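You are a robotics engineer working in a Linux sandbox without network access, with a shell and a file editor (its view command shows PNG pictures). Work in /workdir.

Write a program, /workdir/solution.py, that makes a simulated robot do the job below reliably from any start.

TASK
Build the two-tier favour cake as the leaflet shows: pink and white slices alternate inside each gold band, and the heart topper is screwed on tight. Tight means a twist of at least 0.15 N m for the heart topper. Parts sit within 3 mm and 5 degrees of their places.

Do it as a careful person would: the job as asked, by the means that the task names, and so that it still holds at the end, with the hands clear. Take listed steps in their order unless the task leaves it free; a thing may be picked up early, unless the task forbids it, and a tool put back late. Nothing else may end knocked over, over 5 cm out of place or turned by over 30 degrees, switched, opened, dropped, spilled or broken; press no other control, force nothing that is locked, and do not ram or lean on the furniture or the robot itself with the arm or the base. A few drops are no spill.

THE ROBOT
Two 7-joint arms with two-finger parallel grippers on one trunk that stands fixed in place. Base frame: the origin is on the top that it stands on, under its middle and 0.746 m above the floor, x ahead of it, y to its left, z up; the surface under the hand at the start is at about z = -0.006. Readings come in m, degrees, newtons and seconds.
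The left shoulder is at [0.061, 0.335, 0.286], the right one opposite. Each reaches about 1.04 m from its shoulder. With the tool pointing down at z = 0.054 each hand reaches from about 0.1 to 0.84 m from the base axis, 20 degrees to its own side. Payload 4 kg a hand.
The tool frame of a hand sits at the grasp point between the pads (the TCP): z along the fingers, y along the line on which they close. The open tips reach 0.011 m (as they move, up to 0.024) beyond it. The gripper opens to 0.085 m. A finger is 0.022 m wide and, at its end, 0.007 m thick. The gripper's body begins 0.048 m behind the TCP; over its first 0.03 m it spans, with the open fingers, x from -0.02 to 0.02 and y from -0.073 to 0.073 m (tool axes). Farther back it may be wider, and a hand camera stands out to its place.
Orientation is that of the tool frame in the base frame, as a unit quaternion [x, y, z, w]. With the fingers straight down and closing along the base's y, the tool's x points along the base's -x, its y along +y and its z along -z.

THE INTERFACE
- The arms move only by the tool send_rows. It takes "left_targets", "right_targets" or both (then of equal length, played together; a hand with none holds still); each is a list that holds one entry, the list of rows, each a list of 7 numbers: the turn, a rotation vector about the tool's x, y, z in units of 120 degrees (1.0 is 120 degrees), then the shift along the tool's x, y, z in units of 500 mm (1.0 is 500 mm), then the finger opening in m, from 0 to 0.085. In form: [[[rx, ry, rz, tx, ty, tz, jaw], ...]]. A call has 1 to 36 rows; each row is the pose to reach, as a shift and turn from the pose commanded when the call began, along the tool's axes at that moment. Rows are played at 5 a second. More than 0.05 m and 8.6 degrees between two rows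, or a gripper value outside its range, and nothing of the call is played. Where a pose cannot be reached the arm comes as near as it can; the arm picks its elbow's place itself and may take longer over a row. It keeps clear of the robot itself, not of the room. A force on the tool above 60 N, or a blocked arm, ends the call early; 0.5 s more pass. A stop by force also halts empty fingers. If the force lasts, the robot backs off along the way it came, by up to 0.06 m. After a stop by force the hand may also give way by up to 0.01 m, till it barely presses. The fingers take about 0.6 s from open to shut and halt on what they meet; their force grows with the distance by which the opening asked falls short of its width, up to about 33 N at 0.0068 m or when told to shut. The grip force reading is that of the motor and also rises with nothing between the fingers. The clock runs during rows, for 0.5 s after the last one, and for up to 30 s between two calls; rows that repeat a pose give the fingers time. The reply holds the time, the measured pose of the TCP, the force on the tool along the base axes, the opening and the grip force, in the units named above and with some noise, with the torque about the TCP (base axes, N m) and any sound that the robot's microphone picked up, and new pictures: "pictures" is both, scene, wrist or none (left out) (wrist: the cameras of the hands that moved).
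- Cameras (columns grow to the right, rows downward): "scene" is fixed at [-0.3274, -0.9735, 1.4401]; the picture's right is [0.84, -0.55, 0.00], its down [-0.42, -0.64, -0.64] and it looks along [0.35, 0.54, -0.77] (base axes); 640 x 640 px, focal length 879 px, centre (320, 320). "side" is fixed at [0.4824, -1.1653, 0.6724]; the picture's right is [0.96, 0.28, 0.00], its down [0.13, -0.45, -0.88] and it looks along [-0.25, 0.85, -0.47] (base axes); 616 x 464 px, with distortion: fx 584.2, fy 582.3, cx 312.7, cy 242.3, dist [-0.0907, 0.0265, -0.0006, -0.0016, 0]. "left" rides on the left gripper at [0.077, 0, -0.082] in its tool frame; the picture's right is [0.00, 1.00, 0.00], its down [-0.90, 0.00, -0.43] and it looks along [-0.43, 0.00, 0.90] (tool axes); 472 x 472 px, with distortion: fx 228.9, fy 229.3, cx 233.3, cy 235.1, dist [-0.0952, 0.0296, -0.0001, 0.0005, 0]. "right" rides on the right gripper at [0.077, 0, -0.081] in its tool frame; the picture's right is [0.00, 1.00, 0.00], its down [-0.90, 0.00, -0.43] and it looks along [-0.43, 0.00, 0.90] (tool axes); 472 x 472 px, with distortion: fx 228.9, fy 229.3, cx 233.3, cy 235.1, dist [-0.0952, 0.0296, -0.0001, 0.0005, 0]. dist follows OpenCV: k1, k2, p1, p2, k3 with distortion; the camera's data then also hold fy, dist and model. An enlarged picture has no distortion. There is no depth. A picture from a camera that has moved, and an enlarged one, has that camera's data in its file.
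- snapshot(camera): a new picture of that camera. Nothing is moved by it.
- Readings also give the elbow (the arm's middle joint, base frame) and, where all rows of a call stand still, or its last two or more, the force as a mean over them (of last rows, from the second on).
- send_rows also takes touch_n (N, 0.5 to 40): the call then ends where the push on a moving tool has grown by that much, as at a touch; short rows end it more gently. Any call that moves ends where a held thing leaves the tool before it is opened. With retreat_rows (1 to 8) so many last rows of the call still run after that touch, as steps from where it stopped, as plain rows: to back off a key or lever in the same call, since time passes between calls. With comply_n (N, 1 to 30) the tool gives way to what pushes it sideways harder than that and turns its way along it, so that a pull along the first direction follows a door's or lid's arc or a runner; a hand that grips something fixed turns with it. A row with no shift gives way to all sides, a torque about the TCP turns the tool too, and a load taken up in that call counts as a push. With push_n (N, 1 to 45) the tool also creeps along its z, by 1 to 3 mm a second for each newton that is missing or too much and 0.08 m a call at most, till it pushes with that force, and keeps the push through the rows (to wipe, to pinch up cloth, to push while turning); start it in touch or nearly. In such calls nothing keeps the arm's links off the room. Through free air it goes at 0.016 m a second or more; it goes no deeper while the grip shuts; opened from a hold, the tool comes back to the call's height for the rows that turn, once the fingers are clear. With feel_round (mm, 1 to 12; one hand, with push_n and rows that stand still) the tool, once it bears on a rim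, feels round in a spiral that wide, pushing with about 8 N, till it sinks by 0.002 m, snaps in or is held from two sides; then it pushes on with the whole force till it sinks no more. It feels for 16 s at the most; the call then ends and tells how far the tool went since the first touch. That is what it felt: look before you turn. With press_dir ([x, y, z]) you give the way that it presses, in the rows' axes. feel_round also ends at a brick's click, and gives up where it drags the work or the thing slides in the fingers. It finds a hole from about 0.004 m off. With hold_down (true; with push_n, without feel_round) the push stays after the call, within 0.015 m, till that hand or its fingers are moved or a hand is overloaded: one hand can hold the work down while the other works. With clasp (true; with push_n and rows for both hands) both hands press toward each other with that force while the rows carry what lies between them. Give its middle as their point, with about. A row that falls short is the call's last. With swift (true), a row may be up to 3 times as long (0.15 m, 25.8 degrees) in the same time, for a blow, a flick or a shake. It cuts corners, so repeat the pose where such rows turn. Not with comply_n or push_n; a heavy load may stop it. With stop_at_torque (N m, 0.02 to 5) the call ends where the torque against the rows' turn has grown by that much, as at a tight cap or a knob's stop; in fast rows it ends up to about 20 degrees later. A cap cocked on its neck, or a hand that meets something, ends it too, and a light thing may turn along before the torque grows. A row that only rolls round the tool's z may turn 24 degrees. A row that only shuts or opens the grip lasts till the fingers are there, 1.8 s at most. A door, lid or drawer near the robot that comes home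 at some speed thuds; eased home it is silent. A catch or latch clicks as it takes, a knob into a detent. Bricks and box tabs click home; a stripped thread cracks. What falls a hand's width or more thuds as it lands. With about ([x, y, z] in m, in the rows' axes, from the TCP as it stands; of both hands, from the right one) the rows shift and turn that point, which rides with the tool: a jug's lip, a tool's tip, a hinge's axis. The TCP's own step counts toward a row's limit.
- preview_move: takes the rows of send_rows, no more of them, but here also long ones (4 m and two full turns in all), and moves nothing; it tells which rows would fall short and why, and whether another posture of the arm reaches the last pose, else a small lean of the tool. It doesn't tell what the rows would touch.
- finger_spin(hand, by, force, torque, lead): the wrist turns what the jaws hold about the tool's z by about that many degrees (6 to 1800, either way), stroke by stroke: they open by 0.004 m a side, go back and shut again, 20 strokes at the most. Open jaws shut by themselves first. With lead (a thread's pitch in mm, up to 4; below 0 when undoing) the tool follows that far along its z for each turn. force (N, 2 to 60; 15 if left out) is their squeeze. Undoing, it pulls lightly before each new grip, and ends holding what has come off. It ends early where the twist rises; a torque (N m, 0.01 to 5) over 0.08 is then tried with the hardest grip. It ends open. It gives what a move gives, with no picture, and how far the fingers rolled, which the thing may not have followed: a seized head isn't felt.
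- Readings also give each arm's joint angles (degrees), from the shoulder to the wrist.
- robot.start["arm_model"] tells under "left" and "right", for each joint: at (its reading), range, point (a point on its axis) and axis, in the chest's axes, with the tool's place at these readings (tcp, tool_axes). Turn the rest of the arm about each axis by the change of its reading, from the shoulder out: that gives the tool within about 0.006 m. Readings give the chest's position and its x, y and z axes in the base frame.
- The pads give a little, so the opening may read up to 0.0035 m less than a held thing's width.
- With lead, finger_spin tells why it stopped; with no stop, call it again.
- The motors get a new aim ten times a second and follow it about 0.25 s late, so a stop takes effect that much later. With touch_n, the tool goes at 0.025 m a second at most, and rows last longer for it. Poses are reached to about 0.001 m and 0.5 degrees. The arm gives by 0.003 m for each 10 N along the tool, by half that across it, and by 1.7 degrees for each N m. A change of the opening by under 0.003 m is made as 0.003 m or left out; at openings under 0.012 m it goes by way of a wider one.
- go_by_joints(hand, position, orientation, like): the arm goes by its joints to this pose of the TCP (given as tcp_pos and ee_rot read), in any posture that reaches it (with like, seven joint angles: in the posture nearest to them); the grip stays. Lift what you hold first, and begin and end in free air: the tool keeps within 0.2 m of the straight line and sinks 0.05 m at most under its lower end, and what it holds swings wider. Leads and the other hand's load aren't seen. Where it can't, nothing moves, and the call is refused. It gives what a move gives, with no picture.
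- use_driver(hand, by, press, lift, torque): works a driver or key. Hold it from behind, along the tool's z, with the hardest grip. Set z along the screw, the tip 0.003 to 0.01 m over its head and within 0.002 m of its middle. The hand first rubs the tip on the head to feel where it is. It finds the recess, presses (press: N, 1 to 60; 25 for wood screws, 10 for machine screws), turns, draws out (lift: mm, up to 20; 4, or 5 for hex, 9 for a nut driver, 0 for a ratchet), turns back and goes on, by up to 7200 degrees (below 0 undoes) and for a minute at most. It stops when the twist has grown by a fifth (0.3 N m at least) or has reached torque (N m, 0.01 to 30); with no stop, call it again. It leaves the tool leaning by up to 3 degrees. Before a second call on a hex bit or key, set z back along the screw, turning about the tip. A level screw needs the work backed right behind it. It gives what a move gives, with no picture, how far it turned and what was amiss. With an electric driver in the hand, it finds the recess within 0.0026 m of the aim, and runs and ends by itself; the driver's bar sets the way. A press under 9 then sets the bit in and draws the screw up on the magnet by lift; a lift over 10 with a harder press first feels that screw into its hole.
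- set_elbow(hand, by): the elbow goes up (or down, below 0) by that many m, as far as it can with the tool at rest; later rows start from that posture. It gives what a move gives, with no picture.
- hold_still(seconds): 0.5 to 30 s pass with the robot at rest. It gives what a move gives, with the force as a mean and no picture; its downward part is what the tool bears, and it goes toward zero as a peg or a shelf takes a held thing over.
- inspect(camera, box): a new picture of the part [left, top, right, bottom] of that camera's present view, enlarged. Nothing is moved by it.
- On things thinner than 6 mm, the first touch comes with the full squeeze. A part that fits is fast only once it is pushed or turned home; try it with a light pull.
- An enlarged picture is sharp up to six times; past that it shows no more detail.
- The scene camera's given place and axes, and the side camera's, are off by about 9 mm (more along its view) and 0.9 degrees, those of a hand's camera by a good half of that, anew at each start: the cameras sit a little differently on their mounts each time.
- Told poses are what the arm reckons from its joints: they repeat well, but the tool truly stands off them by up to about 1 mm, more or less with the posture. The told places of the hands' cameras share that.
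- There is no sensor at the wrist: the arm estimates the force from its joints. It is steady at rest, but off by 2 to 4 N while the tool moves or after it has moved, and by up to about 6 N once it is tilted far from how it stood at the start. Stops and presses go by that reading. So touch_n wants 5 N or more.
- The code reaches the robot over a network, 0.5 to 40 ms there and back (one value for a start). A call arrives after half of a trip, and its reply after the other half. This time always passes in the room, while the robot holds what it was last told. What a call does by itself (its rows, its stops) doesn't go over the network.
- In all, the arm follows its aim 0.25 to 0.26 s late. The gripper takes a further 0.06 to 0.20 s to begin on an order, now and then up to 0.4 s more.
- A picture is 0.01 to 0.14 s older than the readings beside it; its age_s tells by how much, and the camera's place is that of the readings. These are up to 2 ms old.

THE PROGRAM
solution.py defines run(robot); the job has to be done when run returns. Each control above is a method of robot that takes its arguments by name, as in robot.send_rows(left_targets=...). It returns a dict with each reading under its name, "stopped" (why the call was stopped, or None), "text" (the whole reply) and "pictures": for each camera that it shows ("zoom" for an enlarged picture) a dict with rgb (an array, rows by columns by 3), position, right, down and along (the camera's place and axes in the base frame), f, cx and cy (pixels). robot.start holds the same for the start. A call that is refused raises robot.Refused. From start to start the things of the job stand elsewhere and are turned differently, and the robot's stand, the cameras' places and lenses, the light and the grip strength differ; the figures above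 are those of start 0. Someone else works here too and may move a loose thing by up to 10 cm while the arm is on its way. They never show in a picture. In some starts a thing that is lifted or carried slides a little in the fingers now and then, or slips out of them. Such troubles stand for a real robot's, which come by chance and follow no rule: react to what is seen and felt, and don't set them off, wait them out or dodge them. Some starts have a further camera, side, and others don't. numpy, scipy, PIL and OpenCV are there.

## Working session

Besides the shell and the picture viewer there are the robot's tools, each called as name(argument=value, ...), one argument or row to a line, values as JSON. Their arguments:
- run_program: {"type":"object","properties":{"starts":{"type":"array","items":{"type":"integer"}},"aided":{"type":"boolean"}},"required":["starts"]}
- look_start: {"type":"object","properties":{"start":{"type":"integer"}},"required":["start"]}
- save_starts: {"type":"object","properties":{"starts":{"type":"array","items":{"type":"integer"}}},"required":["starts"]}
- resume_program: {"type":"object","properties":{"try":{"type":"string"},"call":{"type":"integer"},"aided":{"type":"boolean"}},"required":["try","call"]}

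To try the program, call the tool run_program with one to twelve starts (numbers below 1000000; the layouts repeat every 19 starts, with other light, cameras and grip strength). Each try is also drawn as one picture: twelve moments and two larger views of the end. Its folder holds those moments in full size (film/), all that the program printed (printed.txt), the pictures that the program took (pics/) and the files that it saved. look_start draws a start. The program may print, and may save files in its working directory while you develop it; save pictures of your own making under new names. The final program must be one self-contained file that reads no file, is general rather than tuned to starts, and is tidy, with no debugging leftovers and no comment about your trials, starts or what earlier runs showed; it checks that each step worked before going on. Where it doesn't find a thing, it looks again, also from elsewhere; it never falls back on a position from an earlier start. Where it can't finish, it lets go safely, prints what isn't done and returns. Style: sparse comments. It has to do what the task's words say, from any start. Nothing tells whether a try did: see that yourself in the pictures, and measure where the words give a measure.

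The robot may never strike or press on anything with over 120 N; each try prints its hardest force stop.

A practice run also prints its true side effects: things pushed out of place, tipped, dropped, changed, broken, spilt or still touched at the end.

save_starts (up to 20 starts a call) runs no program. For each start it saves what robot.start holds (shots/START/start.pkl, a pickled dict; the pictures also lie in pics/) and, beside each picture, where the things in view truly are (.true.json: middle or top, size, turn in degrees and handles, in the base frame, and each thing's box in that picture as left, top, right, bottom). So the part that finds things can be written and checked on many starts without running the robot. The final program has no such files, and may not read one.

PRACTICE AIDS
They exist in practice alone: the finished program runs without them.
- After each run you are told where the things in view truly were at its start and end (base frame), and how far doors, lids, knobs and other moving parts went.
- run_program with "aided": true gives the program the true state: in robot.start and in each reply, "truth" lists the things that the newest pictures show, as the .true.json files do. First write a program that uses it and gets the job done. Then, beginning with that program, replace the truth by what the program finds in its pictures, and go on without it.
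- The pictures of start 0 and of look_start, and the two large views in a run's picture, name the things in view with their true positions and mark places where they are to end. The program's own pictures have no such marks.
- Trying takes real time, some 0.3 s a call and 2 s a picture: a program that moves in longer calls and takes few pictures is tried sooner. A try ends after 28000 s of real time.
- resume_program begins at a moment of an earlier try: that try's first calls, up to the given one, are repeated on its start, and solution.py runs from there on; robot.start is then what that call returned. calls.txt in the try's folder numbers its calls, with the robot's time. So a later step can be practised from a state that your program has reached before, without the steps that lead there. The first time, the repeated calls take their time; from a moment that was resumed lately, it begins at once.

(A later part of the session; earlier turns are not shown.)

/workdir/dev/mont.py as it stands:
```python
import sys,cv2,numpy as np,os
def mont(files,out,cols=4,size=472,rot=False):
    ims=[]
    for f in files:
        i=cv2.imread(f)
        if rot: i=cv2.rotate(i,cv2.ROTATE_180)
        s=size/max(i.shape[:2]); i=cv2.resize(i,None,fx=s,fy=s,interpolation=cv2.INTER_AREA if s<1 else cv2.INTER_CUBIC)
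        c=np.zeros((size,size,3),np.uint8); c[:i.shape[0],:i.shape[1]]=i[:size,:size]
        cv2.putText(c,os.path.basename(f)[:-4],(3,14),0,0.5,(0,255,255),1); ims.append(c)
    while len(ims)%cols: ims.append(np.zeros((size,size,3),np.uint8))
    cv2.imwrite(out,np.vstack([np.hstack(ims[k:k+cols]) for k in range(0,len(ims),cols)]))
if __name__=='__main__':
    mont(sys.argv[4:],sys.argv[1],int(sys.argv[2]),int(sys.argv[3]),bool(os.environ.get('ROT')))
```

```bash
cd /workdir/dev; cat src/c_arm.py src/d_plan.py
```

```text
# ---------------------------------------------------------------- arms

OPEN = 85 * MM


class Trouble(Exception):
    """A step that did not work."""


def tool_pose(point, facing, tilt=0.0):
    """Fingers down and the camera side toward facing; a tilt leans the wrist away from that side."""
    return shift(*point) @ spin(facing - np.pi) @ pose(rot=(0, np.pi + tilt, 0))


def raised(T, by):
    return shift(z=by) @ T


def between(A, B, step, turn=8 * DEG):
    """Poses on the straight way from A to B, without A."""
    D = inv(A) @ B
    count = int(max(np.linalg.norm(D[:3, 3]) / step, np.linalg.norm(rotvec(D)) / turn)) + 1
    return [A @ pose(D[:3, 3] * k / count, rotvec(D) * k / count) for k in range(1, count + 1)]


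class Arm:
    def __init__(self, robot, name):
        self.robot, self.name, self.side = robot, name, 1 if name == "left" else -1
        start, model = robot.start, robot.start["arm_model"][name]
        self.shoulder = np.add(model["point"][1], start["chest position"])
        self.note(start)
        self.aim = self.T
        self.lens = start["pictures"][name]
        tool = pose(self.T[:3, 3], Rotation.from_matrix(np.transpose(model["tool_axes"])).as_rotvec())
        self.mount = inv(tool) @ camera_pose(self.lens)
        self.eye, self.table, self.opening = np.eye(4), -6 * MM, OPEN
        self.rest = tool_pose((0.33, 0.6 * self.side, 0.3), 0)

    def note(self, reply):
        self.reply = reply
        self.T = pose(self.reading("tcp_pos"), Rotation.from_quat(self.reading("ee_rot")).as_rotvec())
        self.width = float(self.reading("grip_width"))

    def reading(self, name):
        return np.array(self.reply[f"{self.name}_{name}"])

    def polar(self, T):
        """Distance and bearing of a tool pose from the shoulder, and the wrist's twist there."""
        x, y = T[:2, 3] - self.shoulder[:2]
        bearing = np.arctan2(y, x)
        near = -self.side * self.reading("joint angles")[6] * DEG if T is self.aim else 0.0
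        return np.array([np.hypot(x, y), bearing, near + wrap(heading(T) - bearing - near)])

    def route(self, A, B, height):
        """Up from A, round the shoulder at that height without winding the wrist past its end, and down to B."""
        a, b = self.polar(A), self.polar(B)
        upright = [shift(z=-T[2, 3]) @ spin(-heading(T)) @ shift(*-T[:2, 3]) @ T for T in (A, B)]
        tilt = rotvec(inv(upright[0]) @ upright[1])
        z0, z1 = max(A[2, 3], height), max(B[2, 3], height)
        count = 2 + int(np.abs(b - a) @ (12, 6, 1.6))
        path = []
        for k in np.linspace(0, 1, count):
            radius, bearing, twist = a + k * (b - a)
            x, y = self.shoulder[:2] + radius * np.array([np.cos(bearing), np.sin(bearing)])
            path.append(shift(x, y, z0 + k * (z1 - z0)) @ spin(bearing + twist) @ upright[0] @ pose(rot=k * tilt))
        return path + [B]

    def rows(self, start, path):
        rows, last = [], np.zeros(3)
        for D in (inv(start) @ T for T in path):
            turn = rotvec(D)
            last = min(turn, turn - 2 * np.pi * unit(turn + 1e-12), key=lambda t: np.linalg.norm(t - last))
            rows.append([float(v) for v in (*last / (120 * DEG), *D[:3, 3] / 0.5, self.opening)])
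        return {f"{self.name}_targets": [rows]}

    def reaches(self, path):
        return "fall short" not in self.robot.preview_move(**self.rows(self.aim, path))["text"]

    def strain(self, T):
        """How awkward a tool pose is for this arm; 10 or more if it is out of the question."""
        wrist = np.linalg.norm(apply(T, (0, 0, -0.31)) - self.shoulder)
        ahead = (apply(T, ((0.097, 0, -0.082), (-0.055, 0, -0.082), (0, 0.076, -0.05), (0, -0.076, -0.05)))
                 @ (1, 0, -0.35)).max()
        excess = np.array([abs(self.polar(T)[2]) / DEG - 120, 0.27 - wrist, wrist - 0.6, -self.side * T[1, 3] - 0.02,
                           ahead - 0.46, 0.12 - T[0, 3]])
        return (np.maximum(excess / (17, 0.008, 0.035, 0.12, 0.035, 0.05), 0) ** 2).sum()

    def play(self, path, step=0.04, turn=8 * DEG, rest=1, **options):
        """Follows the path; returns why it was stopped on the way, if it was."""
        poses = [T for A, B in zip([self.aim] + path, path) for T in between(A, B, step, turn)] + path[-1:] * rest
        while poses:
            far = [i for i, T in enumerate(poses) if np.linalg.norm(rotvec(inv(self.aim) @ T)) > 160 * DEG]
            count = min(far + [36, len(poses)])
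            self.note(self.robot.send_rows(**self.rows(self.aim, poses[:count]), **options))
            if self.reply["stopped"]:
                self.aim = self.T
                return self.reply["stopped"]
            self.aim, poses = poses[count - 1], poses[count:]
        # The joints stick a little, so one reading is only partly trusted to show a lasting offset.
        error = inv(self.aim) @ self.T
        self.aim = self.aim @ pose(0.4 * error[:3, 3], 0.4 * rotvec(error))
        return None

    def move(self, *path, **options):
        stop = self.play(list(path), **options)
        if stop or np.linalg.norm(self.T[:3, 3] - path[-1][:3, 3]) > 6 * MM:
            self.aim = self.T
            raise Trouble(f"the {self.name} hand did not get there ({stop or 'out of reach'})")

    def set_jaws(self, opening):
        self.opening = float(np.clip(opening, 0, OPEN))
        self.note(self.robot.send_rows(**self.rows(self.aim, [self.aim] * 2)))

    def view(self):
        return View(self.robot.snapshot(camera=self.name)["pictures"][self.name], self.mount, self.eye, self.width)

    def zoom(self, *parts, margin=8 * MM):
        """An enlarged view that holds these parts."""
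        wide = View(self.lens, self.mount, self.eye, self.width)
        wide.tool = self.T
        wide.aim(self.mount @ self.eye)
        points = np.vstack([apply(p.T, p.kind.shape.cloud) for p in parts])
        uv = np.clip(wide.project(points), 0, wide.size)
        half = min(max(np.ptp(uv, axis=0).max() / 2 + margin * wide.scale(points.mean(0)), 40), wide.size.min() / 2)
        middle = np.clip((uv.min(0) + uv.max(0)) / 2, half, wide.size - half)
        reply = self.robot.inspect(camera=self.name, box=[int(v) for v in (*middle - half, *middle + half)])
        return View(reply["pictures"]["zoom"], self.mount, self.eye, self.width)


# ---------------------------------------------------------------- grips

@dataclass
class Handle:
    """Where a kind of part is taken: the spot between the pads, and how low the pads may go."""
    spot: tuple
    floor: float
    width: float
    tilts: tuple
    facings: tuple = (0,)


ANY_TILT = (0, -10, 10, -18, 18, -27, 27, -36, 36)
ROSE_FACINGS = tuple(range(0, 360, 20))
HANDLES = {
    LARGE_SLICE: Handle((0, 0, 52 * MM), 45 * MM, 18.6 * MM, ANY_TILT, ROSE_FACINGS),
    SMALL_SLICE: Handle((0, 0, 42 * MM), 35 * MM, 16 * MM, ANY_TILT, ROSE_FACINGS),
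    LONG_PILLAR: Handle((0, 0, 58 * MM), 45 * MM, 22 * MM, ANY_TILT),
    SHORT_PILLAR: Handle((0, 0, 27 * MM), 15 * MM, 22 * MM, ANY_TILT),
    PLATE: Handle((0, 0, 18 * MM), 10.5 * MM, 22 * MM, ANY_TILT[:5]),
    LARGE_BAND: Handle((0, LARGE_BAND.radius, 14 * MM), 7.5 * MM, 2 * MM, ANY_TILT[:5], (0, 180)),
    SMALL_BAND: Handle((0, SMALL_BAND.radius, 12 * MM), 6 * MM, 2 * MM, ANY_TILT[:5], (0, 180)),
    TOPPER: Handle((0, 0, 38 * MM), 26 * MM, 4 * MM, ANY_TILT, (0, 180)),
}
ROOM_TO_TAKE = 11 * MM
ROOM_TO_LEAVE = 5 * MM


@dataclass(eq=False)
class Grip:
    G: np.ndarray  # the tool in the part's frame
    tilt: float
    cost: float


@cache
def grips(kind):
    handle, found = HANDLES[kind], []
    for facing, tilt in product(np.radians(handle.facings), np.radians(handle.tilts)):
        depth = (handle.spot[2] - handle.floor - 11 * MM * abs(np.sin(tilt))) / np.cos(tilt)
        G = tool_pose(handle.spot, facing, tilt) @ shift(z=depth - tip_reach(handle.width))
        cost = (tilt / (25 * DEG)) ** 2
        if kind in SLICES:
            G = shift(x=3 * MM * np.cos(facing) ** 2) @ G
            cost += 2.5 * np.sin(facing) ** 2 + 0.5 * (np.cos(facing) < 0)
        found.append(Grip(G, tilt, cost))
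    return found


def cloud_of(parts):
    return np.vstack([np.zeros((0, 3))] + [apply(p.T, p.kind.shape.cloud) for p in parts])


def clearance(solids, T, cloud):
    """The gap between solids, held at pose T, and a cloud of points."""
    near = cloud[np.linalg.norm(cloud[:, :2] - T[:2, 3], axis=1) < 0.2]
    return solids.distance(apply(inv(T), near)).min() if len(near) else 1.0


@cache
def hand_solids(opening):
    return Solids([(hand_shape(opening), np.eye(4))])


def turned_copies(kind, T):
    return [T] if kind.period else [T @ spin(a) for a in np.arange(24) * 15 * DEG]


@dataclass
class Plan:
    arm: Arm
    grip: Grip
    part: Part
    start: np.ndarray
    goal: np.ndarray
```

```bash
cd /workdir/dev; cat src/e_job.py; cat dbg.py hook.py build.py
```

```text
# ---------------------------------------------------------------- the job

LOOKOUTS = (((0.30, 0.38, 0.25), -90, 0), ((0.40, 0.22, 0.24), -165, 10), ((0.32, 0.06, 0.24), -135, -5),
            ((0.24, 0.08, 0.26), 0, -5), ((0.28, 0.32, 0.26), 10, 0), ((0.33, 0.18, 0.26), 80, 15))
STOCK = {(BOARD, "white"): 1, (LONG_PILLAR, "white"): 1, (LARGE_BAND, "gold"): 1, (LARGE_SLICE, "pink"): 4,
         (LARGE_SLICE, "white"): 4, (PLATE, "white"): 1, (SHORT_PILLAR, "pink"): 1, (SMALL_BAND, "gold"): 1,
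         (SMALL_SLICE, "pink"): 3, (SMALL_SLICE, "white"): 3, (TOPPER, "red"): 1}
STEPS = (LONG_PILLAR, LARGE_BAND, LARGE_SLICE, PLATE, SHORT_PILLAR, SMALL_BAND, SMALL_SLICE, TOPPER)
SEAT_HEIGHT = dict(zip(STEPS, np.array([16, 12, 16, 82, 105, 87, 90, 141]) * MM))
ON_THE_ROD = (*PILLARS, PLATE, TOPPER)
HOVER = 70 * MM


class Job:
    def __init__(self, robot):
        self.robot = robot
        self.arms = Arm(robot, "left"), Arm(robot, "right")
        self.loose, self.cake = [], []

    # ---- what is where

    def others(self, *parts):
        return [p for p in self.loose + self.cake if p not in parts]

    def built(self, kind):
        return [p for p in self.cake if p.kind is kind]

    def lacking(self, kind, colour):
        return STOCK[kind, colour] - sum(p.kind is kind and p.colour == colour for p in self.others())

    def adopt(self, parts):
        for part in sorted(parts, key=lambda p: -p.match):
            if self.lacking(part.kind, part.colour) and not any(overlap(part, p) for p in self.others()):
                (self.cake if part.kind is BOARD else self.loose).append(part)

    def refresh(self, view):
        """Forgets the loose parts that are no longer where they were, and looks for all that is lacking."""
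        for part in list(self.loose):
            if apart(part.T, view.T) < 0.25:
                match, shown = fit([view], [replace(part)], self.others(part), standing(part.kind, 2, 0.5), (3, 2, 1.5))
                if shown > 0.7 and match < 0.45:
                    self.loose.remove(part)
        kinds = {kind for kind, colour in STOCK if self.lacking(kind, colour)}
        self.adopt(detect(view, self.arm.table, [k for k in KINDS if k in kinds], self.others(), least=0.7))

    def look_from(self, lookout):
        (x, y, z), facing, tilt = lookout
        self.arm.opening = OPEN
        self.travel(tool_pose((x, self.arm.side * y, z), self.arm.side * facing * DEG, tilt * DEG))
        return self.arm.view()

    def survey(self):
        for arm in self.arms:
            self.use(arm)
            views = [self.look_from(lookout) for lookout in LOOKOUTS]
            arm.eye, table, parts, agreement = calibrate(views, arm.mount, arm.table)
            if agreement < 0.6:
                raise Trouble(f"the {arm.name} camera could not be calibrated")
            self.set_level(table - arm.table)
            arm.table = table
            self.adopt(parts)
            for view in views:
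                self.refresh(view)

    def set_level(self, by):
        for part in self.others():
            part.T = raised(part.T, by)

    def measure(self, part, others, reach=3):
        """Finds a standing part exactly, in an enlarged view."""
        view = self.arm.zoom(part)
        match, _ = fit([view], [part], others, standing(part.kind, reach, 0.8), (reach, reach, 2, 1.5, 1, 1))
        if match < 0.5:
            raise Trouble(f"the {part} is not where it was")

    def measure_held(self, part, H):
        """How the part sits in the hand now."""
        part.T = self.arm.T @ H
        view = self.arm.zoom(part)
        part.T = view.tool @ H
        spread = (2, 1, 2, 1.5, 5, 4 if part.kind.period else 0)
        match, _ = fit([view], [part], [], spread, (4, 3, 2, 1.5, 1, 1), view.tool)
        if match < 0.5:
            raise Trouble(f"the {part} has slipped")
        return inv(view.tool) @ part.T

    def measure_cake(self, held, kinds=()):
        """Finds the board exactly, and then the built parts of these kinds."""
        board = self.cake[0]
        view, before = self.arm.zoom(board), board.T
        match, _ = fit([view], [board], self.others(board) + held, standing(BOARD, 3, 0.8), (4, 3, 2, 1.5, 1, 1))
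        if match < 0.5:
            raise Trouble("the board is not where it was")
        for part in self.cake[1:]:
            part.T = board.T @ inv(before) @ part.T
        for part in (p for p in self.cake if p.kind in kinds):
            fit([view], [part], self.others(part) + held, standing(part.kind, 0.7, 0.2, 1.5), (1.5, 1.5, 1, 1))

    def seat(self, kind, turn):
        """Where a part belongs on the cake, turned that way about the rod."""
        upper = kind in (SMALL_BAND, SMALL_SLICE)
        guides = self.built(PLATE if upper else BOARD)
        if kind in SLICES:
            guides += self.built(SMALL_BAND if upper else LARGE_BAND)
        x, y = np.mean([p.T[:2, 3] for p in guides], axis=0)
        T = shift(x, y, self.cake[0].T[2, 3] + SEAT_HEIGHT[kind]) @ spin(turn)
        return T @ shift(x=kind.rose_at + 0.4 * MM) if kind in SLICES else T

    def free_seats(self, kind, colour):
        if kind not in SLICES:
            return [self.seat(kind, a) for a in np.arange(24) * 15 * DEG]
        count = 2 * STOCK[kind, colour]
        seats = [self.seat(kind, k * 2 * np.pi / count) for k in range(colour == "white", count, 2)]
        return [T for T in seats if all(apart(T, p.T) > 15 * MM for p in self.built(kind))]

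    def free_spots(self, part):
        """Places on the table where a part may wait for a better grip."""
        taken = Solids([(p.kind.shape, p.T) for p in self.others(part)])
        room = np.linalg.norm(part.kind.shape.cloud[:, :2], axis=1).max() + 15 * MM
        spots = [(x, y, self.arm.table) for x in np.arange(0.2, 0.37, 0.02) for y in np.arange(-0.42, 0.43, 0.02)]
        gaps = taken.distance(np.array(spots) + 5 * MM * UP)
        return [shift(*s) for s, gap in zip(spots, gaps) if gap > room]

    # ---- moving

    def use(self, arm):
        if arm is not self.arm:
            self.set_level(arm.table - self.arm.table)
        for self.arm in sorted(self.arms, key=lambda a: a is arm):
            if self.arm is not arm and apart(self.arm.aim, self.arm.rest) > 0.02:
                self.travel(self.arm.rest)

    def travel(self, goal, load=()):
        """Goes there over the top of everything, and no higher."""
        arm = self.arm
        placed = [(hand_shape(round(arm.width, 3)), np.eye(4)), *load]
        body = np.vstack([apply(T, shape.cloud) for shape, T in placed])
        hang = -min((body @ T[2, :3]).min() for T in (arm.aim, goal))
        solids, cloud = Solids(placed), cloud_of(self.others())
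        for height in arm.table + hang + np.arange(80 if self.cake else 180, 185, 12) * MM:
            path = arm.route(arm.aim, goal, height)
            tall = cloud[cloud[:, 2] > height - hang - 15 * MM]
            if all(clearance(solids, T, tall) > 14 * MM for A, B in zip(path, path[1:-1])
                   for T in [A] + between(A, B, 0.015)):
                break
        arm.move(*path, step=0.03 if load else 0.045, rest=2)

    def plan(self, parts, goals, upright=False):
        """The easiest way to take one of the parts to one of its goals."""
        kind, choices = parts[0].kind, []
        width = HANDLES[kind].width
        starts = [(p, T) for p in parts for T in turned_copies(kind, p.T)]
        for arm, grip in product(self.arms, grips(kind)):
            if upright and grip.tilt:
                continue
            ends = {colour: [(arm.strain(T @ grip.G), T) for T in poses] for colour, poses in goals.items()}
            for part, start in starts:
                cost = grip.cost + arm.strain(start @ grip.G) + 0.3 * (arm is not self.arm)
                choices += [(cost + more, Plan(arm, grip, part, start, goal)) for more, goal in ends[part.colour]
                            if cost + more < 10]
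        cloud, known, previews = cloud_of(self.others()), {}, 0

        def once(key, test):
            if key not in known:
                known[key] = test()
            return known[key]

        for _, plan in sorted(choices, key=lambda c: c[0]):
            arm, take, leave = plan.arm, plan.start @ plan.grip.G, plan.goal @ plan.grip.G
            if not (once((id(plan.start), plan.grip), lambda: clearance(
                    hand_solids(width + ROOM_TO_TAKE), take, cloud) > 2 * MM)
                    and once((id(plan.goal), plan.grip), lambda: clearance(
                        hand_solids(width + ROOM_TO_LEAVE), leave, cloud_of(self.others(plan.part))) > 1 * MM)):
                continue
            if known.get((id(plan.start), plan.grip, arm)) is False or known.get((id(plan.goal), plan.grip, arm)) is False:
                continue
            self.use(arm)
            there = arm.route(arm.aim, take, take[2, 3] + HOVER)
            previews += 1
            if once((id(plan.start), plan.grip, arm), lambda: arm.reaches(there)) and once(
                    (id(plan.goal), plan.grip, arm), lambda: arm.reaches(there + arm.route(take, leave, 0.24))):
                plan.part.T = plan.start
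                return plan
            if previews > 30:
                break
        return None

    def pick(self, part, grip):
        """Takes the part and lifts it; returns its pose in the hand."""
        arm, handle = self.arm, HANDLES[part.kind]
        arm.opening = handle.width + ROOM_TO_TAKE
        self.travel(raised(part.T @ grip.G, HOVER))
        self.refresh(arm.view())
        if part not in self.others():
            raise Trouble(f"the {part} has been moved")
        self.measure(part, self.others(part), 4)
        top = part.kind.shape.cloud[:, 2].max()
        arm.move(raised(part.T @ grip.G, top - handle.floor + 4 * MM), step=0.02, rest=2)
        self.measure(part, self.others(part))
        arm.move(raised(part.T @ grip.G, top - handle.floor), part.T @ grip.G, step=4 * MM, touch_n=8)
        arm.set_jaws(0)
        if abs(arm.width - handle.width) > 3.5 * MM:
            raise Trouble(f"the fingers missed the {part}")
        (self.loose if part in self.loose else self.cake).remove(part)
        H = inv(arm.T) @ part.T
        arm.move(raised(arm.aim, 30 * MM), step=8 * MM, rest=2)
        return self.measure_held(part, H)

    def let_go(self, part, rise):
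        self.arm.set_jaws(self.arm.width + ROOM_TO_LEAVE)
        self.arm.move(raised(self.arm.aim, 20 * MM), step=8 * MM, rest=0)
        self.arm.opening = self.arm.width + 20 * MM
        self.arm.move(raised(self.arm.aim, rise - 20 * MM), step=0.02, rest=2)

    def over_rod(self, part, H, turn):
        """Brings the part's hole just over the rod's tip; returns its pose in the hand."""
        arm, kind = self.arm, part.kind
        lift = ROD_TOP - SEAT_HEIGHT[kind]
        over = raised(self.seat(kind, turn), lift + 15 * MM)
        lens = (over @ inv(H) @ arm.mount)[:2, 3] - over[:2, 3]
        back = np.linalg.norm(lens) - 35 * MM
        back += 60 * MM * (back < kind.radius + 18 * MM)
        self.travel(shift(*-back * unit(lens)) @ over @ inv(H), [(kind.shape, H)])
        H = self.measure_held(part, H)
        self.measure_cake([part])
        over = raised(self.seat(kind, turn), lift) @ inv(H)
        arm.move(raised(over, 12 * MM), step=0.02)
        arm.move(raised(over, 3 * MM), step=4 * MM)
        return H

    def thread(self, part, H, turn):
        arm, kind = self.arm, part.kind
        H = self.over_rod(part, H, turn)
        home = self.seat(kind, turn) @ inv(H)
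        arm.move(raised(home, ROD_TOP - SEAT_HEIGHT[kind] - 9 * MM), step=1 * MM, touch_n=6)
        arm.move(raised(home, 3 * MM), step=5 * MM, touch_n=8, rest=0)
        arm.play([raised(home, -0.3 * MM)], step=1 * MM, touch_n=6)
        return H

    def lay_band(self, part, H, turn):
        arm, kind = self.arm, part.kind
        self.travel(raised(self.seat(kind, turn), 25 * MM) @ inv(H), [(kind.shape, H)])
        H = self.measure_held(part, H)
        self.measure_cake([part], [PLATE])
        home = self.seat(kind, turn) @ inv(H)
        arm.move(raised(home, 7 * MM), step=6 * MM)
        arm.play([raised(home, -0.3 * MM)], step=1 * MM, touch_n=6)
        return H

    def set_slice(self, part, H, turn):
        """Lowers a slice wide of its neighbours, slides it in over the band and sets it down."""
        arm, kind = self.arm, part.kind
        wide = shift(x=6 * MM)
        self.travel(raised(self.seat(kind, turn) @ wide, kind.height + 12 * MM) @ inv(H), [(kind.shape, H)])
        H = self.measure_held(part, H)
        self.measure_cake([part], [PLATE, SMALL_BAND] if kind is SMALL_SLICE else [LARGE_BAND])
        seat = self.seat(kind, turn)
        arm.move(raised(seat @ wide, kind.height + 5 * MM) @ inv(H), step=4 * MM)
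        arm.move(raised(seat @ wide, 19 * MM) @ inv(H), raised(seat, 19 * MM) @ inv(H), raised(seat, 3 * MM) @ inv(H),
                 step=3 * MM, touch_n=7, rest=0)
        arm.play([raised(seat, -0.2 * MM) @ inv(H)], step=1 * MM, touch_n=6)
        return H

    def add(self, kind):
        parts = [p for p in self.loose if p.kind is kind]
        plan = self.plan(parts, {p.colour: self.free_seats(kind, p.colour) for p in parts}, kind is TOPPER)
        if not plan:
            raise Trouble("no plan")
        part, turn = plan.part, heading(plan.goal)
        H = self.pick(part, plan.grip)
        if kind is TOPPER:
            return self.screw_on(part, H, turn)
        H = (self.thread if kind in ON_THE_ROD else self.lay_band if kind in BANDS else self.set_slice)(part, H, turn)
        part.T = self.seat(kind, turn)
        self.cake.append(part)
        self.let_go(part, 60 * MM)
        self.measure(part, self.others(part))

    def build(self):
        self.survey()
        for kind in STEPS:
            while len(self.built(kind)) < sum(n for (k, _), n in STOCK.items() if k is kind):
                self.add(kind)


def run(robot):
    Job(robot).build()
import pickle as _pk, os as _os
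np.set_printoptions(precision=1,suppress=True,linewidth=200)
_LOG=open('log.txt','w'); _N=[0,0]
def say(*a): print(f'[{_N[0]}]',*a,file=_LOG,flush=True)
def pp(T): return f'{T[:3,3]*1e3} {rotvec(T)/DEG}'
def draw(view,parts,others=(),scale=1.5):
    im=view.image-12; im=np.clip(im[...,::-1]*min(1.6,240/np.percentile(im,99)),0,255).astype(np.uint8); im=cv2.resize(im,None,fx=scale,fy=scale,interpolation=cv2.INTER_CUBIC)
    so=view.solids(list(parts)+list(others))
    for p in parts:
        e=Edges(view,p,so,0.001)
        if not len(e.local): continue
        for q,h in zip((view.project(apply(p.T,e.local))+0.5)*scale-0.5,e.hit): cv2.circle(im,tuple(np.round(q).astype(int)),1,(0,255,0) if h else (0,0,255),-1)
    return im
def show(view,parts,tag,others=()):
    _os.makedirs('dbg',exist_ok=True); im=draw(view,parts,others); cv2.putText(im,f'{_N[0]} {tag}',(5,20),0,.6,(0,255,255),2); _N[1]+=1
    cv2.imwrite(f'dbg/{_N[1]:03d}_{_N[0]:03d}.jpg',im)
class Spy:
    def __init__(s,r): s.r=r; s.start=r.start; s.Refused=r.Refused
    def __getattr__(s,k):
        def call(**kw):
            _N[0]+=1; rep=getattr(s.r,k)(**kw)
            if k=='preview_move' and 'short' in rep['text']: say('preview',rep['text'][:300].replace('\n',' '))
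            if rep.get('stopped'): say('STOP',rep['stopped'])
            for l in rep['text'].split('\n'):
                if any(w in l for w in('sound','heard','out of reach','microphone')) and k!='preview_move': say('TEXT',l[:200])
            return rep
        return call
_fit=fit; _ON=[False]
def fit(views,parts,others,spread,reaches,frame=None):
    import sys; who=sys._getframe(1).f_code.co_name
    T0=parts[0].T; out=_fit(views,parts,others,spread,reaches,frame)
    if who not in('detect','refresh','find_fallen'):
        D=inv(frame)@parts[0].T@inv(T0)@frame if frame is not None else shift(*-T0[:3,3])@parts[0].T@inv(T0)@shift(*T0[:3,3])
        say(' ',who,parts[0],'at',parts[0].T[:3,3]*1e3,'d',pp(D),'m %.2f s %.2f'%out[:2]); show(views[0],parts,f'{who} {out[0]:.2f}',others)
    return out
def _wrap(cls,name,after):
    f=getattr(cls,name)
    def g(self,*a,**k):
        r=f(self,*a,**k); after(self,r,*a,**k); return r
    setattr(cls,name,g)
def _pl(self,p,*a,**k):
    if p: say('PLAN',p.part,p.arm.name,'from',p.start[:2,3]*1e3,'to',p.goal[:3,3]*1e3,round(heading(p.goal)/DEG),'facing',round(heading(p.grip.G)/DEG),'tilt',round(p.grip.tilt/DEG),'strain %.1f %.1f'%(p.arm.strain(p.start@p.grip.G),p.arm.strain(p.goal@p.grip.G)),p.arm.reading('joint angles'))
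    else: say('NO PLAN')
_wrap(Job,'plan',_pl)
_wrap(Arm,'set_jaws',lambda s,r,w:say('  jaws',round(w*1e3,1),round(s.width*1e3,1),s.reading('gripper_force'),s.reading('wrist_force')))
def _py(s,r,path,**k):
    if k.get('touch_n') or r: say('  guarded',r,'err',(s.T[:3,3]-path[-1][:3,3])*1e3,s.reading('wrist_force'))
_wrap(Arm,'play',_py)
def save_state(job):
    _pk.dump(dict(n=_N[0],arm=job.arm.name,arms=[{k:v for k,v in vars(a).items() if k not in('robot',)} for a in job.arms],
      rest={k:v for k,v in vars(job).items() if k not in('robot','arms','arm','loose','cake') and isinstance(v,(int,float,bool,str))},
      loose=[(p.kind.name,p.T,p.colour,p.match) for p in job.loose],cake=[(p.kind.name,p.T,p.colour,p.match) for p in job.cake]),open(f'state{_N[0]}.pkl','wb')); say('STATE',_N[0],len(job.loose),len(job.cake))
def load_state(robot,f):
    d=_pk.load(open(f,'rb')); job=Job.__new__(Job); job.robot=robot; _N[0]=d['n']; job.arms=[]; vars(job).update(d['rest'])
    for v in d['arms']:
        a=Arm.__new__(Arm); vars(a).update(v); a.robot=robot; job.arms.append(a)
    job.arm=[a for a in job.arms if a.name==d['arm']][0]; K={k.name:k for k in KINDS}
    job.loose=[Part(K[n],*r) for n,*r in d['loose']]; job.cake=[Part(K[n],*r) for n,*r in d['cake']]
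    return job
_wrap(Job,'add',lambda s,r,*a,**k:save_state(s))
def _sv(s,r):
    for a in s.arms: say(a.name,a.eye[:3,3]*1e3,rotvec(a.eye)*1e3,round(a.table*1e3,1))
    say('lacking',[(k.name,c) for k,c in STOCK if s.lacking(k,c)]); save_state(s)
_wrap(Job,'survey',_sv)
_run=run
def run(robot):
    try: _run(Spy(robot))
    except Trouble as e: say('TROUBLE',e); print(e)
import glob,sys
s=''.join(open(f).read() for f in sorted(glob.glob('/workdir/dev/src/*.py')))
for t in sys.argv[1:]: s+='\n\n'+open('/workdir/dev/'+t).read()
compile(s,'solution.py','exec'); open('/workdir/solution.py','w').write(s); print(len(s.split('\n')),'lines')
```

```bash
cd /workdir; ls runs runs/012_start0 runs/012_start0/dbg; cat runs/012_start0/log.txt | cut -c1-220
```

```text
runs:
002_start0
003_start0
004_start0
005_start0
006_start0
007_start0
007_start1
008_start12
008_start13
008_start17
008_start2
008_start3
008_start4
008_start5
008_start6
008_start7
008_start9
009_start0
010_start0
011_start0
012_start0

runs/012_start0:
calls.txt
dbg
film
film.png
log.txt
pics
printed.txt
solution.py
state27.pkl
state50.pkl
state70.pkl
state92.pkl

runs/012_start0/dbg:
001_032.jpg
002_034.jpg
003_038.jpg
004_040.jpg
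005_041.jpg
006_050.jpg
007_055.jpg
008_057.jpg
009_061.jpg
010_063.jpg
011_064.jpg
012_070.jpg
013_076.jpg
014_078.jpg
015_082.jpg
016_084.jpg
017_085.jpg
018_085.jpg
019_092.jpg
020_097.jpg
021_099.jpg
022_103.jpg
023_105.jpg
[27] left [-0.3  1.1  4.6] [6.7 1.5 9.1] -5.9
[27] right [-2.6  0.4 -5.6] [-0.8  1.6  6.1] -5.7
[27] lacking []
[27] STATE 27 20 1
[29] PLAN white long pillar right from [ 398.8 -397.1] to [270.7 -11.5  10.4] 0 facing 0 tilt -27 strain 0.0 0.0 [  19.8   10.4  -25.5  107.6   17.5   72.8 -131.9]
[32]   measure white long pillar at [ 398.9 -396.5   -5.2] d [0.1 0.6 0.4] [0. 0. 0.] m 0.98 s 1.00
[34]   measure white long pillar at [ 398.8 -396.9   -5.8] d [-0.1 -0.4 -0.6] [ 0.  0. -0.] m 0.97 s 1.00
[35]   guarded None err [-0.2 -0.2  0.2] [-0.3  1.   0.1]
[36]   jaws 0.0 22.3 33.0 [-0.3  1.1  1. ]
[38]   measure_held white long pillar at [ 399.1 -397.    24.5] d [ 0.  -0.  -0.4] [-0.2 -0.3  0. ] m 0.96 s 0.73
[40]   measure_held white long pillar at [193.9 -11.8 162.7] d [ 0.4 -0.1 -0.4] [-0.2  0.   0. ] m 1.00 s 0.72
[41]   measure_cake white cake board at [271.6 -11.3  -6.5] d [ 0.9  0.3 -0.8] [0. 0. 0.] m 0.96 s 0.68
[44]   guarded None err [-0.3  0.3  0. ] [1.4 0.4 0.3]
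[45]   guarded None err [-0.1 -0.   0.1] [ 0.5  1.  -0.5]
[46]   guarded None err [-0.1 -0.   2.3] [1.4 0.8 5.2]
[47]   jaws 27.3 27.6 0.0 [1.4 1.1 0. ]
[50]   measure white long pillar at [270.8 -11.3  11. ] d [-0.7 -0.   1.5] [0. 0. 0.] m 0.93 s 0.89
[50] STATE 50 19 2
[52] PLAN gold large band right from [ 394.  -232.4] to [271.6 -11.3   5.5] 135 facing 180 tilt 0 strain 0.0 0.0 [ 23.2  39.1 -28.6  96.2  -2.9  66.1 -47.5]
[55]   measure gold large band at [ 393.7 -232.7   -4.9] d [-0.2 -0.3  0.7] [ 0. -0. -0.] m 1.00 s 0.78
[57]   measure gold large band at [ 393.9 -233.    -4.7] d [ 0.1 -0.3  0.2] [ 0. -0. -0.] m 1.00 s 0.47
[58]   guarded None err [ 0.5  0.3 -0.2] [ 0.5  0.  -0.1]
[59]   jaws 0.0 1.7 25.7 [ 0.2  0.  -1.5]
[61]   measure_held gold large band at [ 394.6 -233.1   24.8] d [ 1.1 -0.3  0.8] [ 0.1 -0.1  0. ] m 1.00 s 0.33
[63]   measure_held gold large band at [271.  -11.3  30.5] d [-0.   0.1  0.1] [-0.  0. -0.] m 0.94 s 0.33
[64]   measure_cake white cake board at [270.9 -11.2  -4.4] d [-0.7  0.   2.1] [ 0.  0. -0.] m 0.80 s 0.40
[66]   guarded None err [-0.1 -0.2  0.6] [ 0.4 -0.6  0.5]
[67]   jaws 6.7 6.5 0.1 [-0.8  1.1  0.5]
[70]   measure gold large band at [271.6 -10.4   8.7] d [0.7 0.8 1.1] [0. 0. 0.] m 1.00 s 0.74
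[70] STATE 70 18 3
[73] PLAN white large slice left from [333.8 268.1] to [309.3  27.3  11.6] 45 facing 0 tilt 0 strain 0.0 0.0 [-60.6  12.2 -19.2  94.8   4.3  73.7  40.4]
[76]   measure white large slice at [333.5 268.1  -5.7] d [-0.2  0.  -0.1] [ 0.  0. -0.] m 0.97 s 1.00
[78]   measure white large slice at [333.2 267.7  -5.6] d [-0.4 -0.4  0.1] [ 0.  0. -0.] m 0.93 s 0.86
[79]   guarded None err [ 0.1  0.  -0.1] [0.2 1.9 2.1]
[80]   jaws 0.0 18.7 32.9 [0.6 1.8 1.2]
[82]   measure_held white large slice at [333.6 267.8  24.3] d [-0.   0.1  0.1] [ 0.   0.1 -0. ] m 0.89 s 0.66
[84]   measure_held white large slice at [313.8  30.9  65.4] d [ 0.  -0.3 -0. ] [-0.4 -0.   0.1] m 0.81 s 0.66
[85]   measure_cake white cake board at [270.8 -11.   -5.5] d [-0.   0.2 -0.9] [0. 0. 0.] m 0.87 s 0.42
[85]   measure_cake gold large band at [271.3  -9.6   8.1] d [-0.2  0.6  0.5] [-0.  0.  0.] m 0.99 s 0.64
[87]   guarded None err [-0.3 -0.3 -0.2] [0.7 1.  1.2]
[88]   guarded None err [ 0.2 -0.1  1.1] [-1.1  1.5  3.7]
[89]   jaws 23.7 23.3 0.0 [-0.5  0.1  1.2]
[92]   measure white large slice at [309.5  28.7  11.1] d [0.4 0.9 0.5] [ 0. -0.  0.] m 0.90 s 0.94
[92] STATE 92 17 4
[94] PLAN pink large slice left from [236.4 134.2] to [325.  -10.3  10.5] 0 facing 0 tilt 0 strain 0.0 0.0 [  34.5   25.7  -20.9  110.3   12.4   46.7 -107.5]
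[97]   measure pink large slice at [236.5 134.6  -6. ] d [ 0.1  0.4 -0.1] [ 0.  -0.  -0.1] m 0.96 s 1.00
[99]   measure pink large slice at [236.7 134.5  -5.6] d [ 0.2 -0.2  0.4] [ 0.  0. -0.] m 0.96 s 0.85
[100]   guarded None err [ 0.3 -0.2  0.5] [-1.1  0.2  0.2]
[101]   jaws 0.0 18.7 32.3 [-1.6  1.1  0. ]
[103]   measure_held pink large slice at [236.3 134.7  25. ] d [-0.5  0.5  0.1] [0.1 0.1 0.1] m 0.91 s 0.65
[105]   measure_held pink large slice at [330.9 -10.4  64.9] d [-0.3  0.2 -0.1] [-0.2 -0.1  0.9] m 0.38 s 0.64
[105] TROUBLE the pink large slice has slipped
```

View /workdir/start0/pics/000_scene.png

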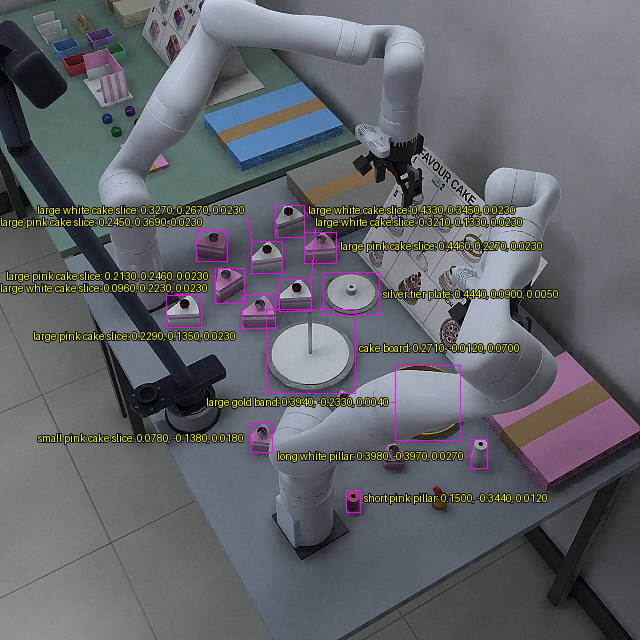

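```bash
cd /workdir; python dev/mont.py /tmp/m.png 3 560 runs/012_start0/dbg/0{15,16,17,19,22,23}_*.jpg; cat runs/012_start0/printed.txt | head -50; tail -30 runs/012_start0/calls.txt | cut -c1-200
```

```text
the pink large slice has slipped
76 145.6 s inspect
77 147.1 s send_rows
78 147.1 s inspect
79 148.9 s send_rows
80 150.0 s send_rows
81 151.7 s send_rows
82 151.7 s inspect
83 156.1 s send_rows
84 156.1 s inspect
85 156.2 s inspect
86 157.3 s send_rows
87 161.7 s send_rows
88 163.2 s send_rows
89 164.3 s send_rows
90 165.4 s send_rows
91 166.9 s send_rows
92 166.9 s inspect
93 167.1 s preview_move
94 167.1 s preview_move
95 170.4 s send_rows
96 170.4 s snapshot
97 170.5 s inspect
98 172.1 s send_rows
99 172.1 s inspect
100 173.8 s send_rows
101 175.1 s send_rows
102 176.9 s send_rows
103 176.9 s inspect
104 180.8 s send_rows
105 180.8 s inspect
```

View /tmp/m.png

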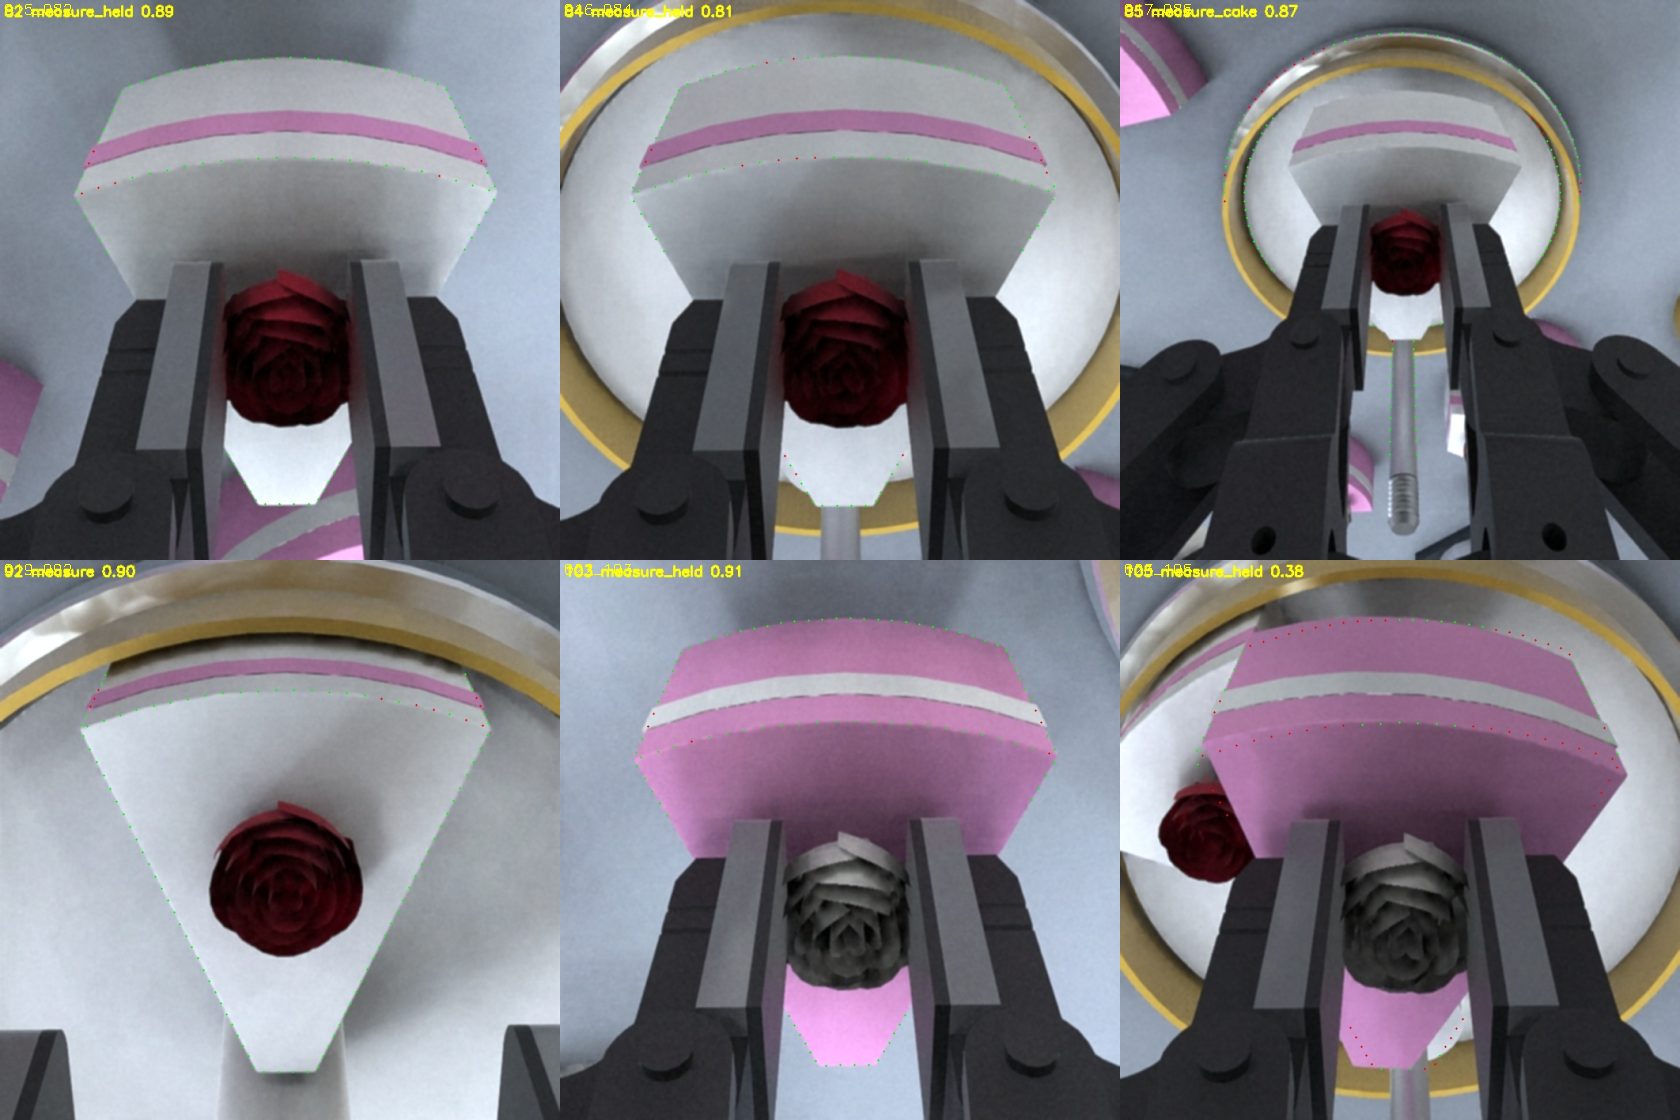

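```bash
cd /workdir; ls shots | head -30 | tr '\n' ' '; cat dev/truth.py; python - <<'E'
import json,glob
for s in range(0,19,3):
    f=glob.glob(f'/workdir/shots/{s}/**/*scene.true.json',recursive=True)
    if not f: continue
    d=json.load(open(f[0]))
    L=d if isinstance(d,list) else d.get('things',d)
    for t in L:
        if 'board' in str(t.get('name')) or 'plate' in str(t.get('name')): print(s,{k:v for k,v in t.items() if k!='box'})
E
```

```text
0 1 10 11 12 13 14 15 16 17 18 2 3 4 5 6 7 8 9 import json,glob
def things(s):
    out=[]
    for f in sorted(glob.glob(f'/workdir/shots/{s}/pics/*.true.json')):
        for t in json.load(open(f))['things']:
            if not any(o['name']==t['name'] and o['centre']==t['centre'] for o in out): out.append(t)
    return out
if __name__=='__main__':
    import pickle
    for s in range(19):
        d=pickle.load(open(f'/workdir/shots/{s}/start.pkl','rb'))
        print('START',s,d['left_tcp_pos'],d['right_tcp_pos'],list(d['pictures']), d['chest position'])
        for t in sorted(things(s),key=lambda t:t['name']):
            print('  ',t['name'],t['centre'],t['size'],t['yaw'],t['tilt'],t['foot_top_z'],{k:v for k,v in t.items() if k not in('name','centre','size','yaw','tilt','foot_top_z','box')} or '')
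0 {'name': 'cake board', 'centre': [0.271, -0.012, 0.07], 'size': [0.184, 0.184, 0.153], 'yaw': -93.0, 'tilt': 0, 'foot_top_z': [-0.006, 0.147]}
0 {'name': 'silver tier plate', 'centre': [0.444, 0.09, 0.005], 'size': [0.124, 0.124, 0.023], 'yaw': -93.0, 'tilt': 0, 'foot_top_z': [-0.006, 0.017]}
3 {'name': 'cake board', 'centre': [0.279, 0.075, 0.068], 'size': [0.184, 0.184, 0.153], 'yaw': -100.0, 'tilt': 0, 'foot_top_z': [-0.009, 0.144]}
3 {'name': 'silver tier plate', 'centre': [0.468, 0.167, 0.002], 'size': [0.124, 0.124, 0.023], 'yaw': -98.0, 'tilt': 0, 'foot_top_z': [-0.009, 0.014]}
6 {'name': 'cake board', 'centre': [0.286, 0.047, 0.073], 'size': [0.184, 0.184, 0.153], 'yaw': -100.0, 'tilt': 0, 'foot_top_z': [-0.003, 0.15]}
6 {'name': 'silver tier plate', 'centre': [0.472, 0.103, 0.008], 'size': [0.124, 0.124, 0.023], 'yaw': -102.0, 'tilt': 0, 'foot_top_z': [-0.003, 0.02]}
9 {'name': 'cake board', 'centre': [0.26, 0.06, 0.073], 'size': [0.184, 0.184, 0.153], 'yaw': -95.0, 'tilt': 0, 'foot_top_z': [-0.003, 0.15]}
9 {'name': 'silver tier plate', 'centre': [0.439, 0.062, 0.008], 'size': [0.124, 0.124, 0.023], 'yaw': -94.0, 'tilt': 0, 'foot_top_z': [-0.003, 0.02]}
12 {'name': 'cake board', 'centre': [0.278, -0.06, 0.067], 'size': [0.184, 0.184, 0.153], 'yaw': -83.0, 'tilt': 0, 'foot_top_z': [-0.01, 0.144]}
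12 {'name': 'silver tier plate', 'centre': [0.43, 0.071, 0.002], 'size': [0.124, 0.124, 0.023], 'yaw': -83.0, 'tilt': 0, 'foot_top_z': [-0.01, 0.013]}
15 {'name': 'cake board', 'centre': [0.294, -0.051, 0.068], 'size': [0.184, 0.184, 0.153], 'yaw': -80.0, 'tilt': 0, 'foot_top_z': [-0.009, 0.145]}
15 {'name': 'silver tier plate', 'centre': [0.438, 0.099, 0.003], 'size': [0.124, 0.124, 0.023], 'yaw': -78.0, 'tilt': 0, 'foot_top_z': [-0.009, 0.014]}
18 {'name': 'cake board', 'centre': [0.255, 0.099, 0.067], 'size': [0.184, 0.184, 0.153], 'yaw': -92.0, 'tilt': 0, 'foot_top_z': [-0.01, 0.144]}
18 {'name': 'silver tier plate', 'centre': [0.427, 0.164, 0.002], 'size': [0.124, 0.124, 0.023], 'yaw': -92.0, 'tilt': 0, 'foot_top_z': [-0.01, 0.013]}
```

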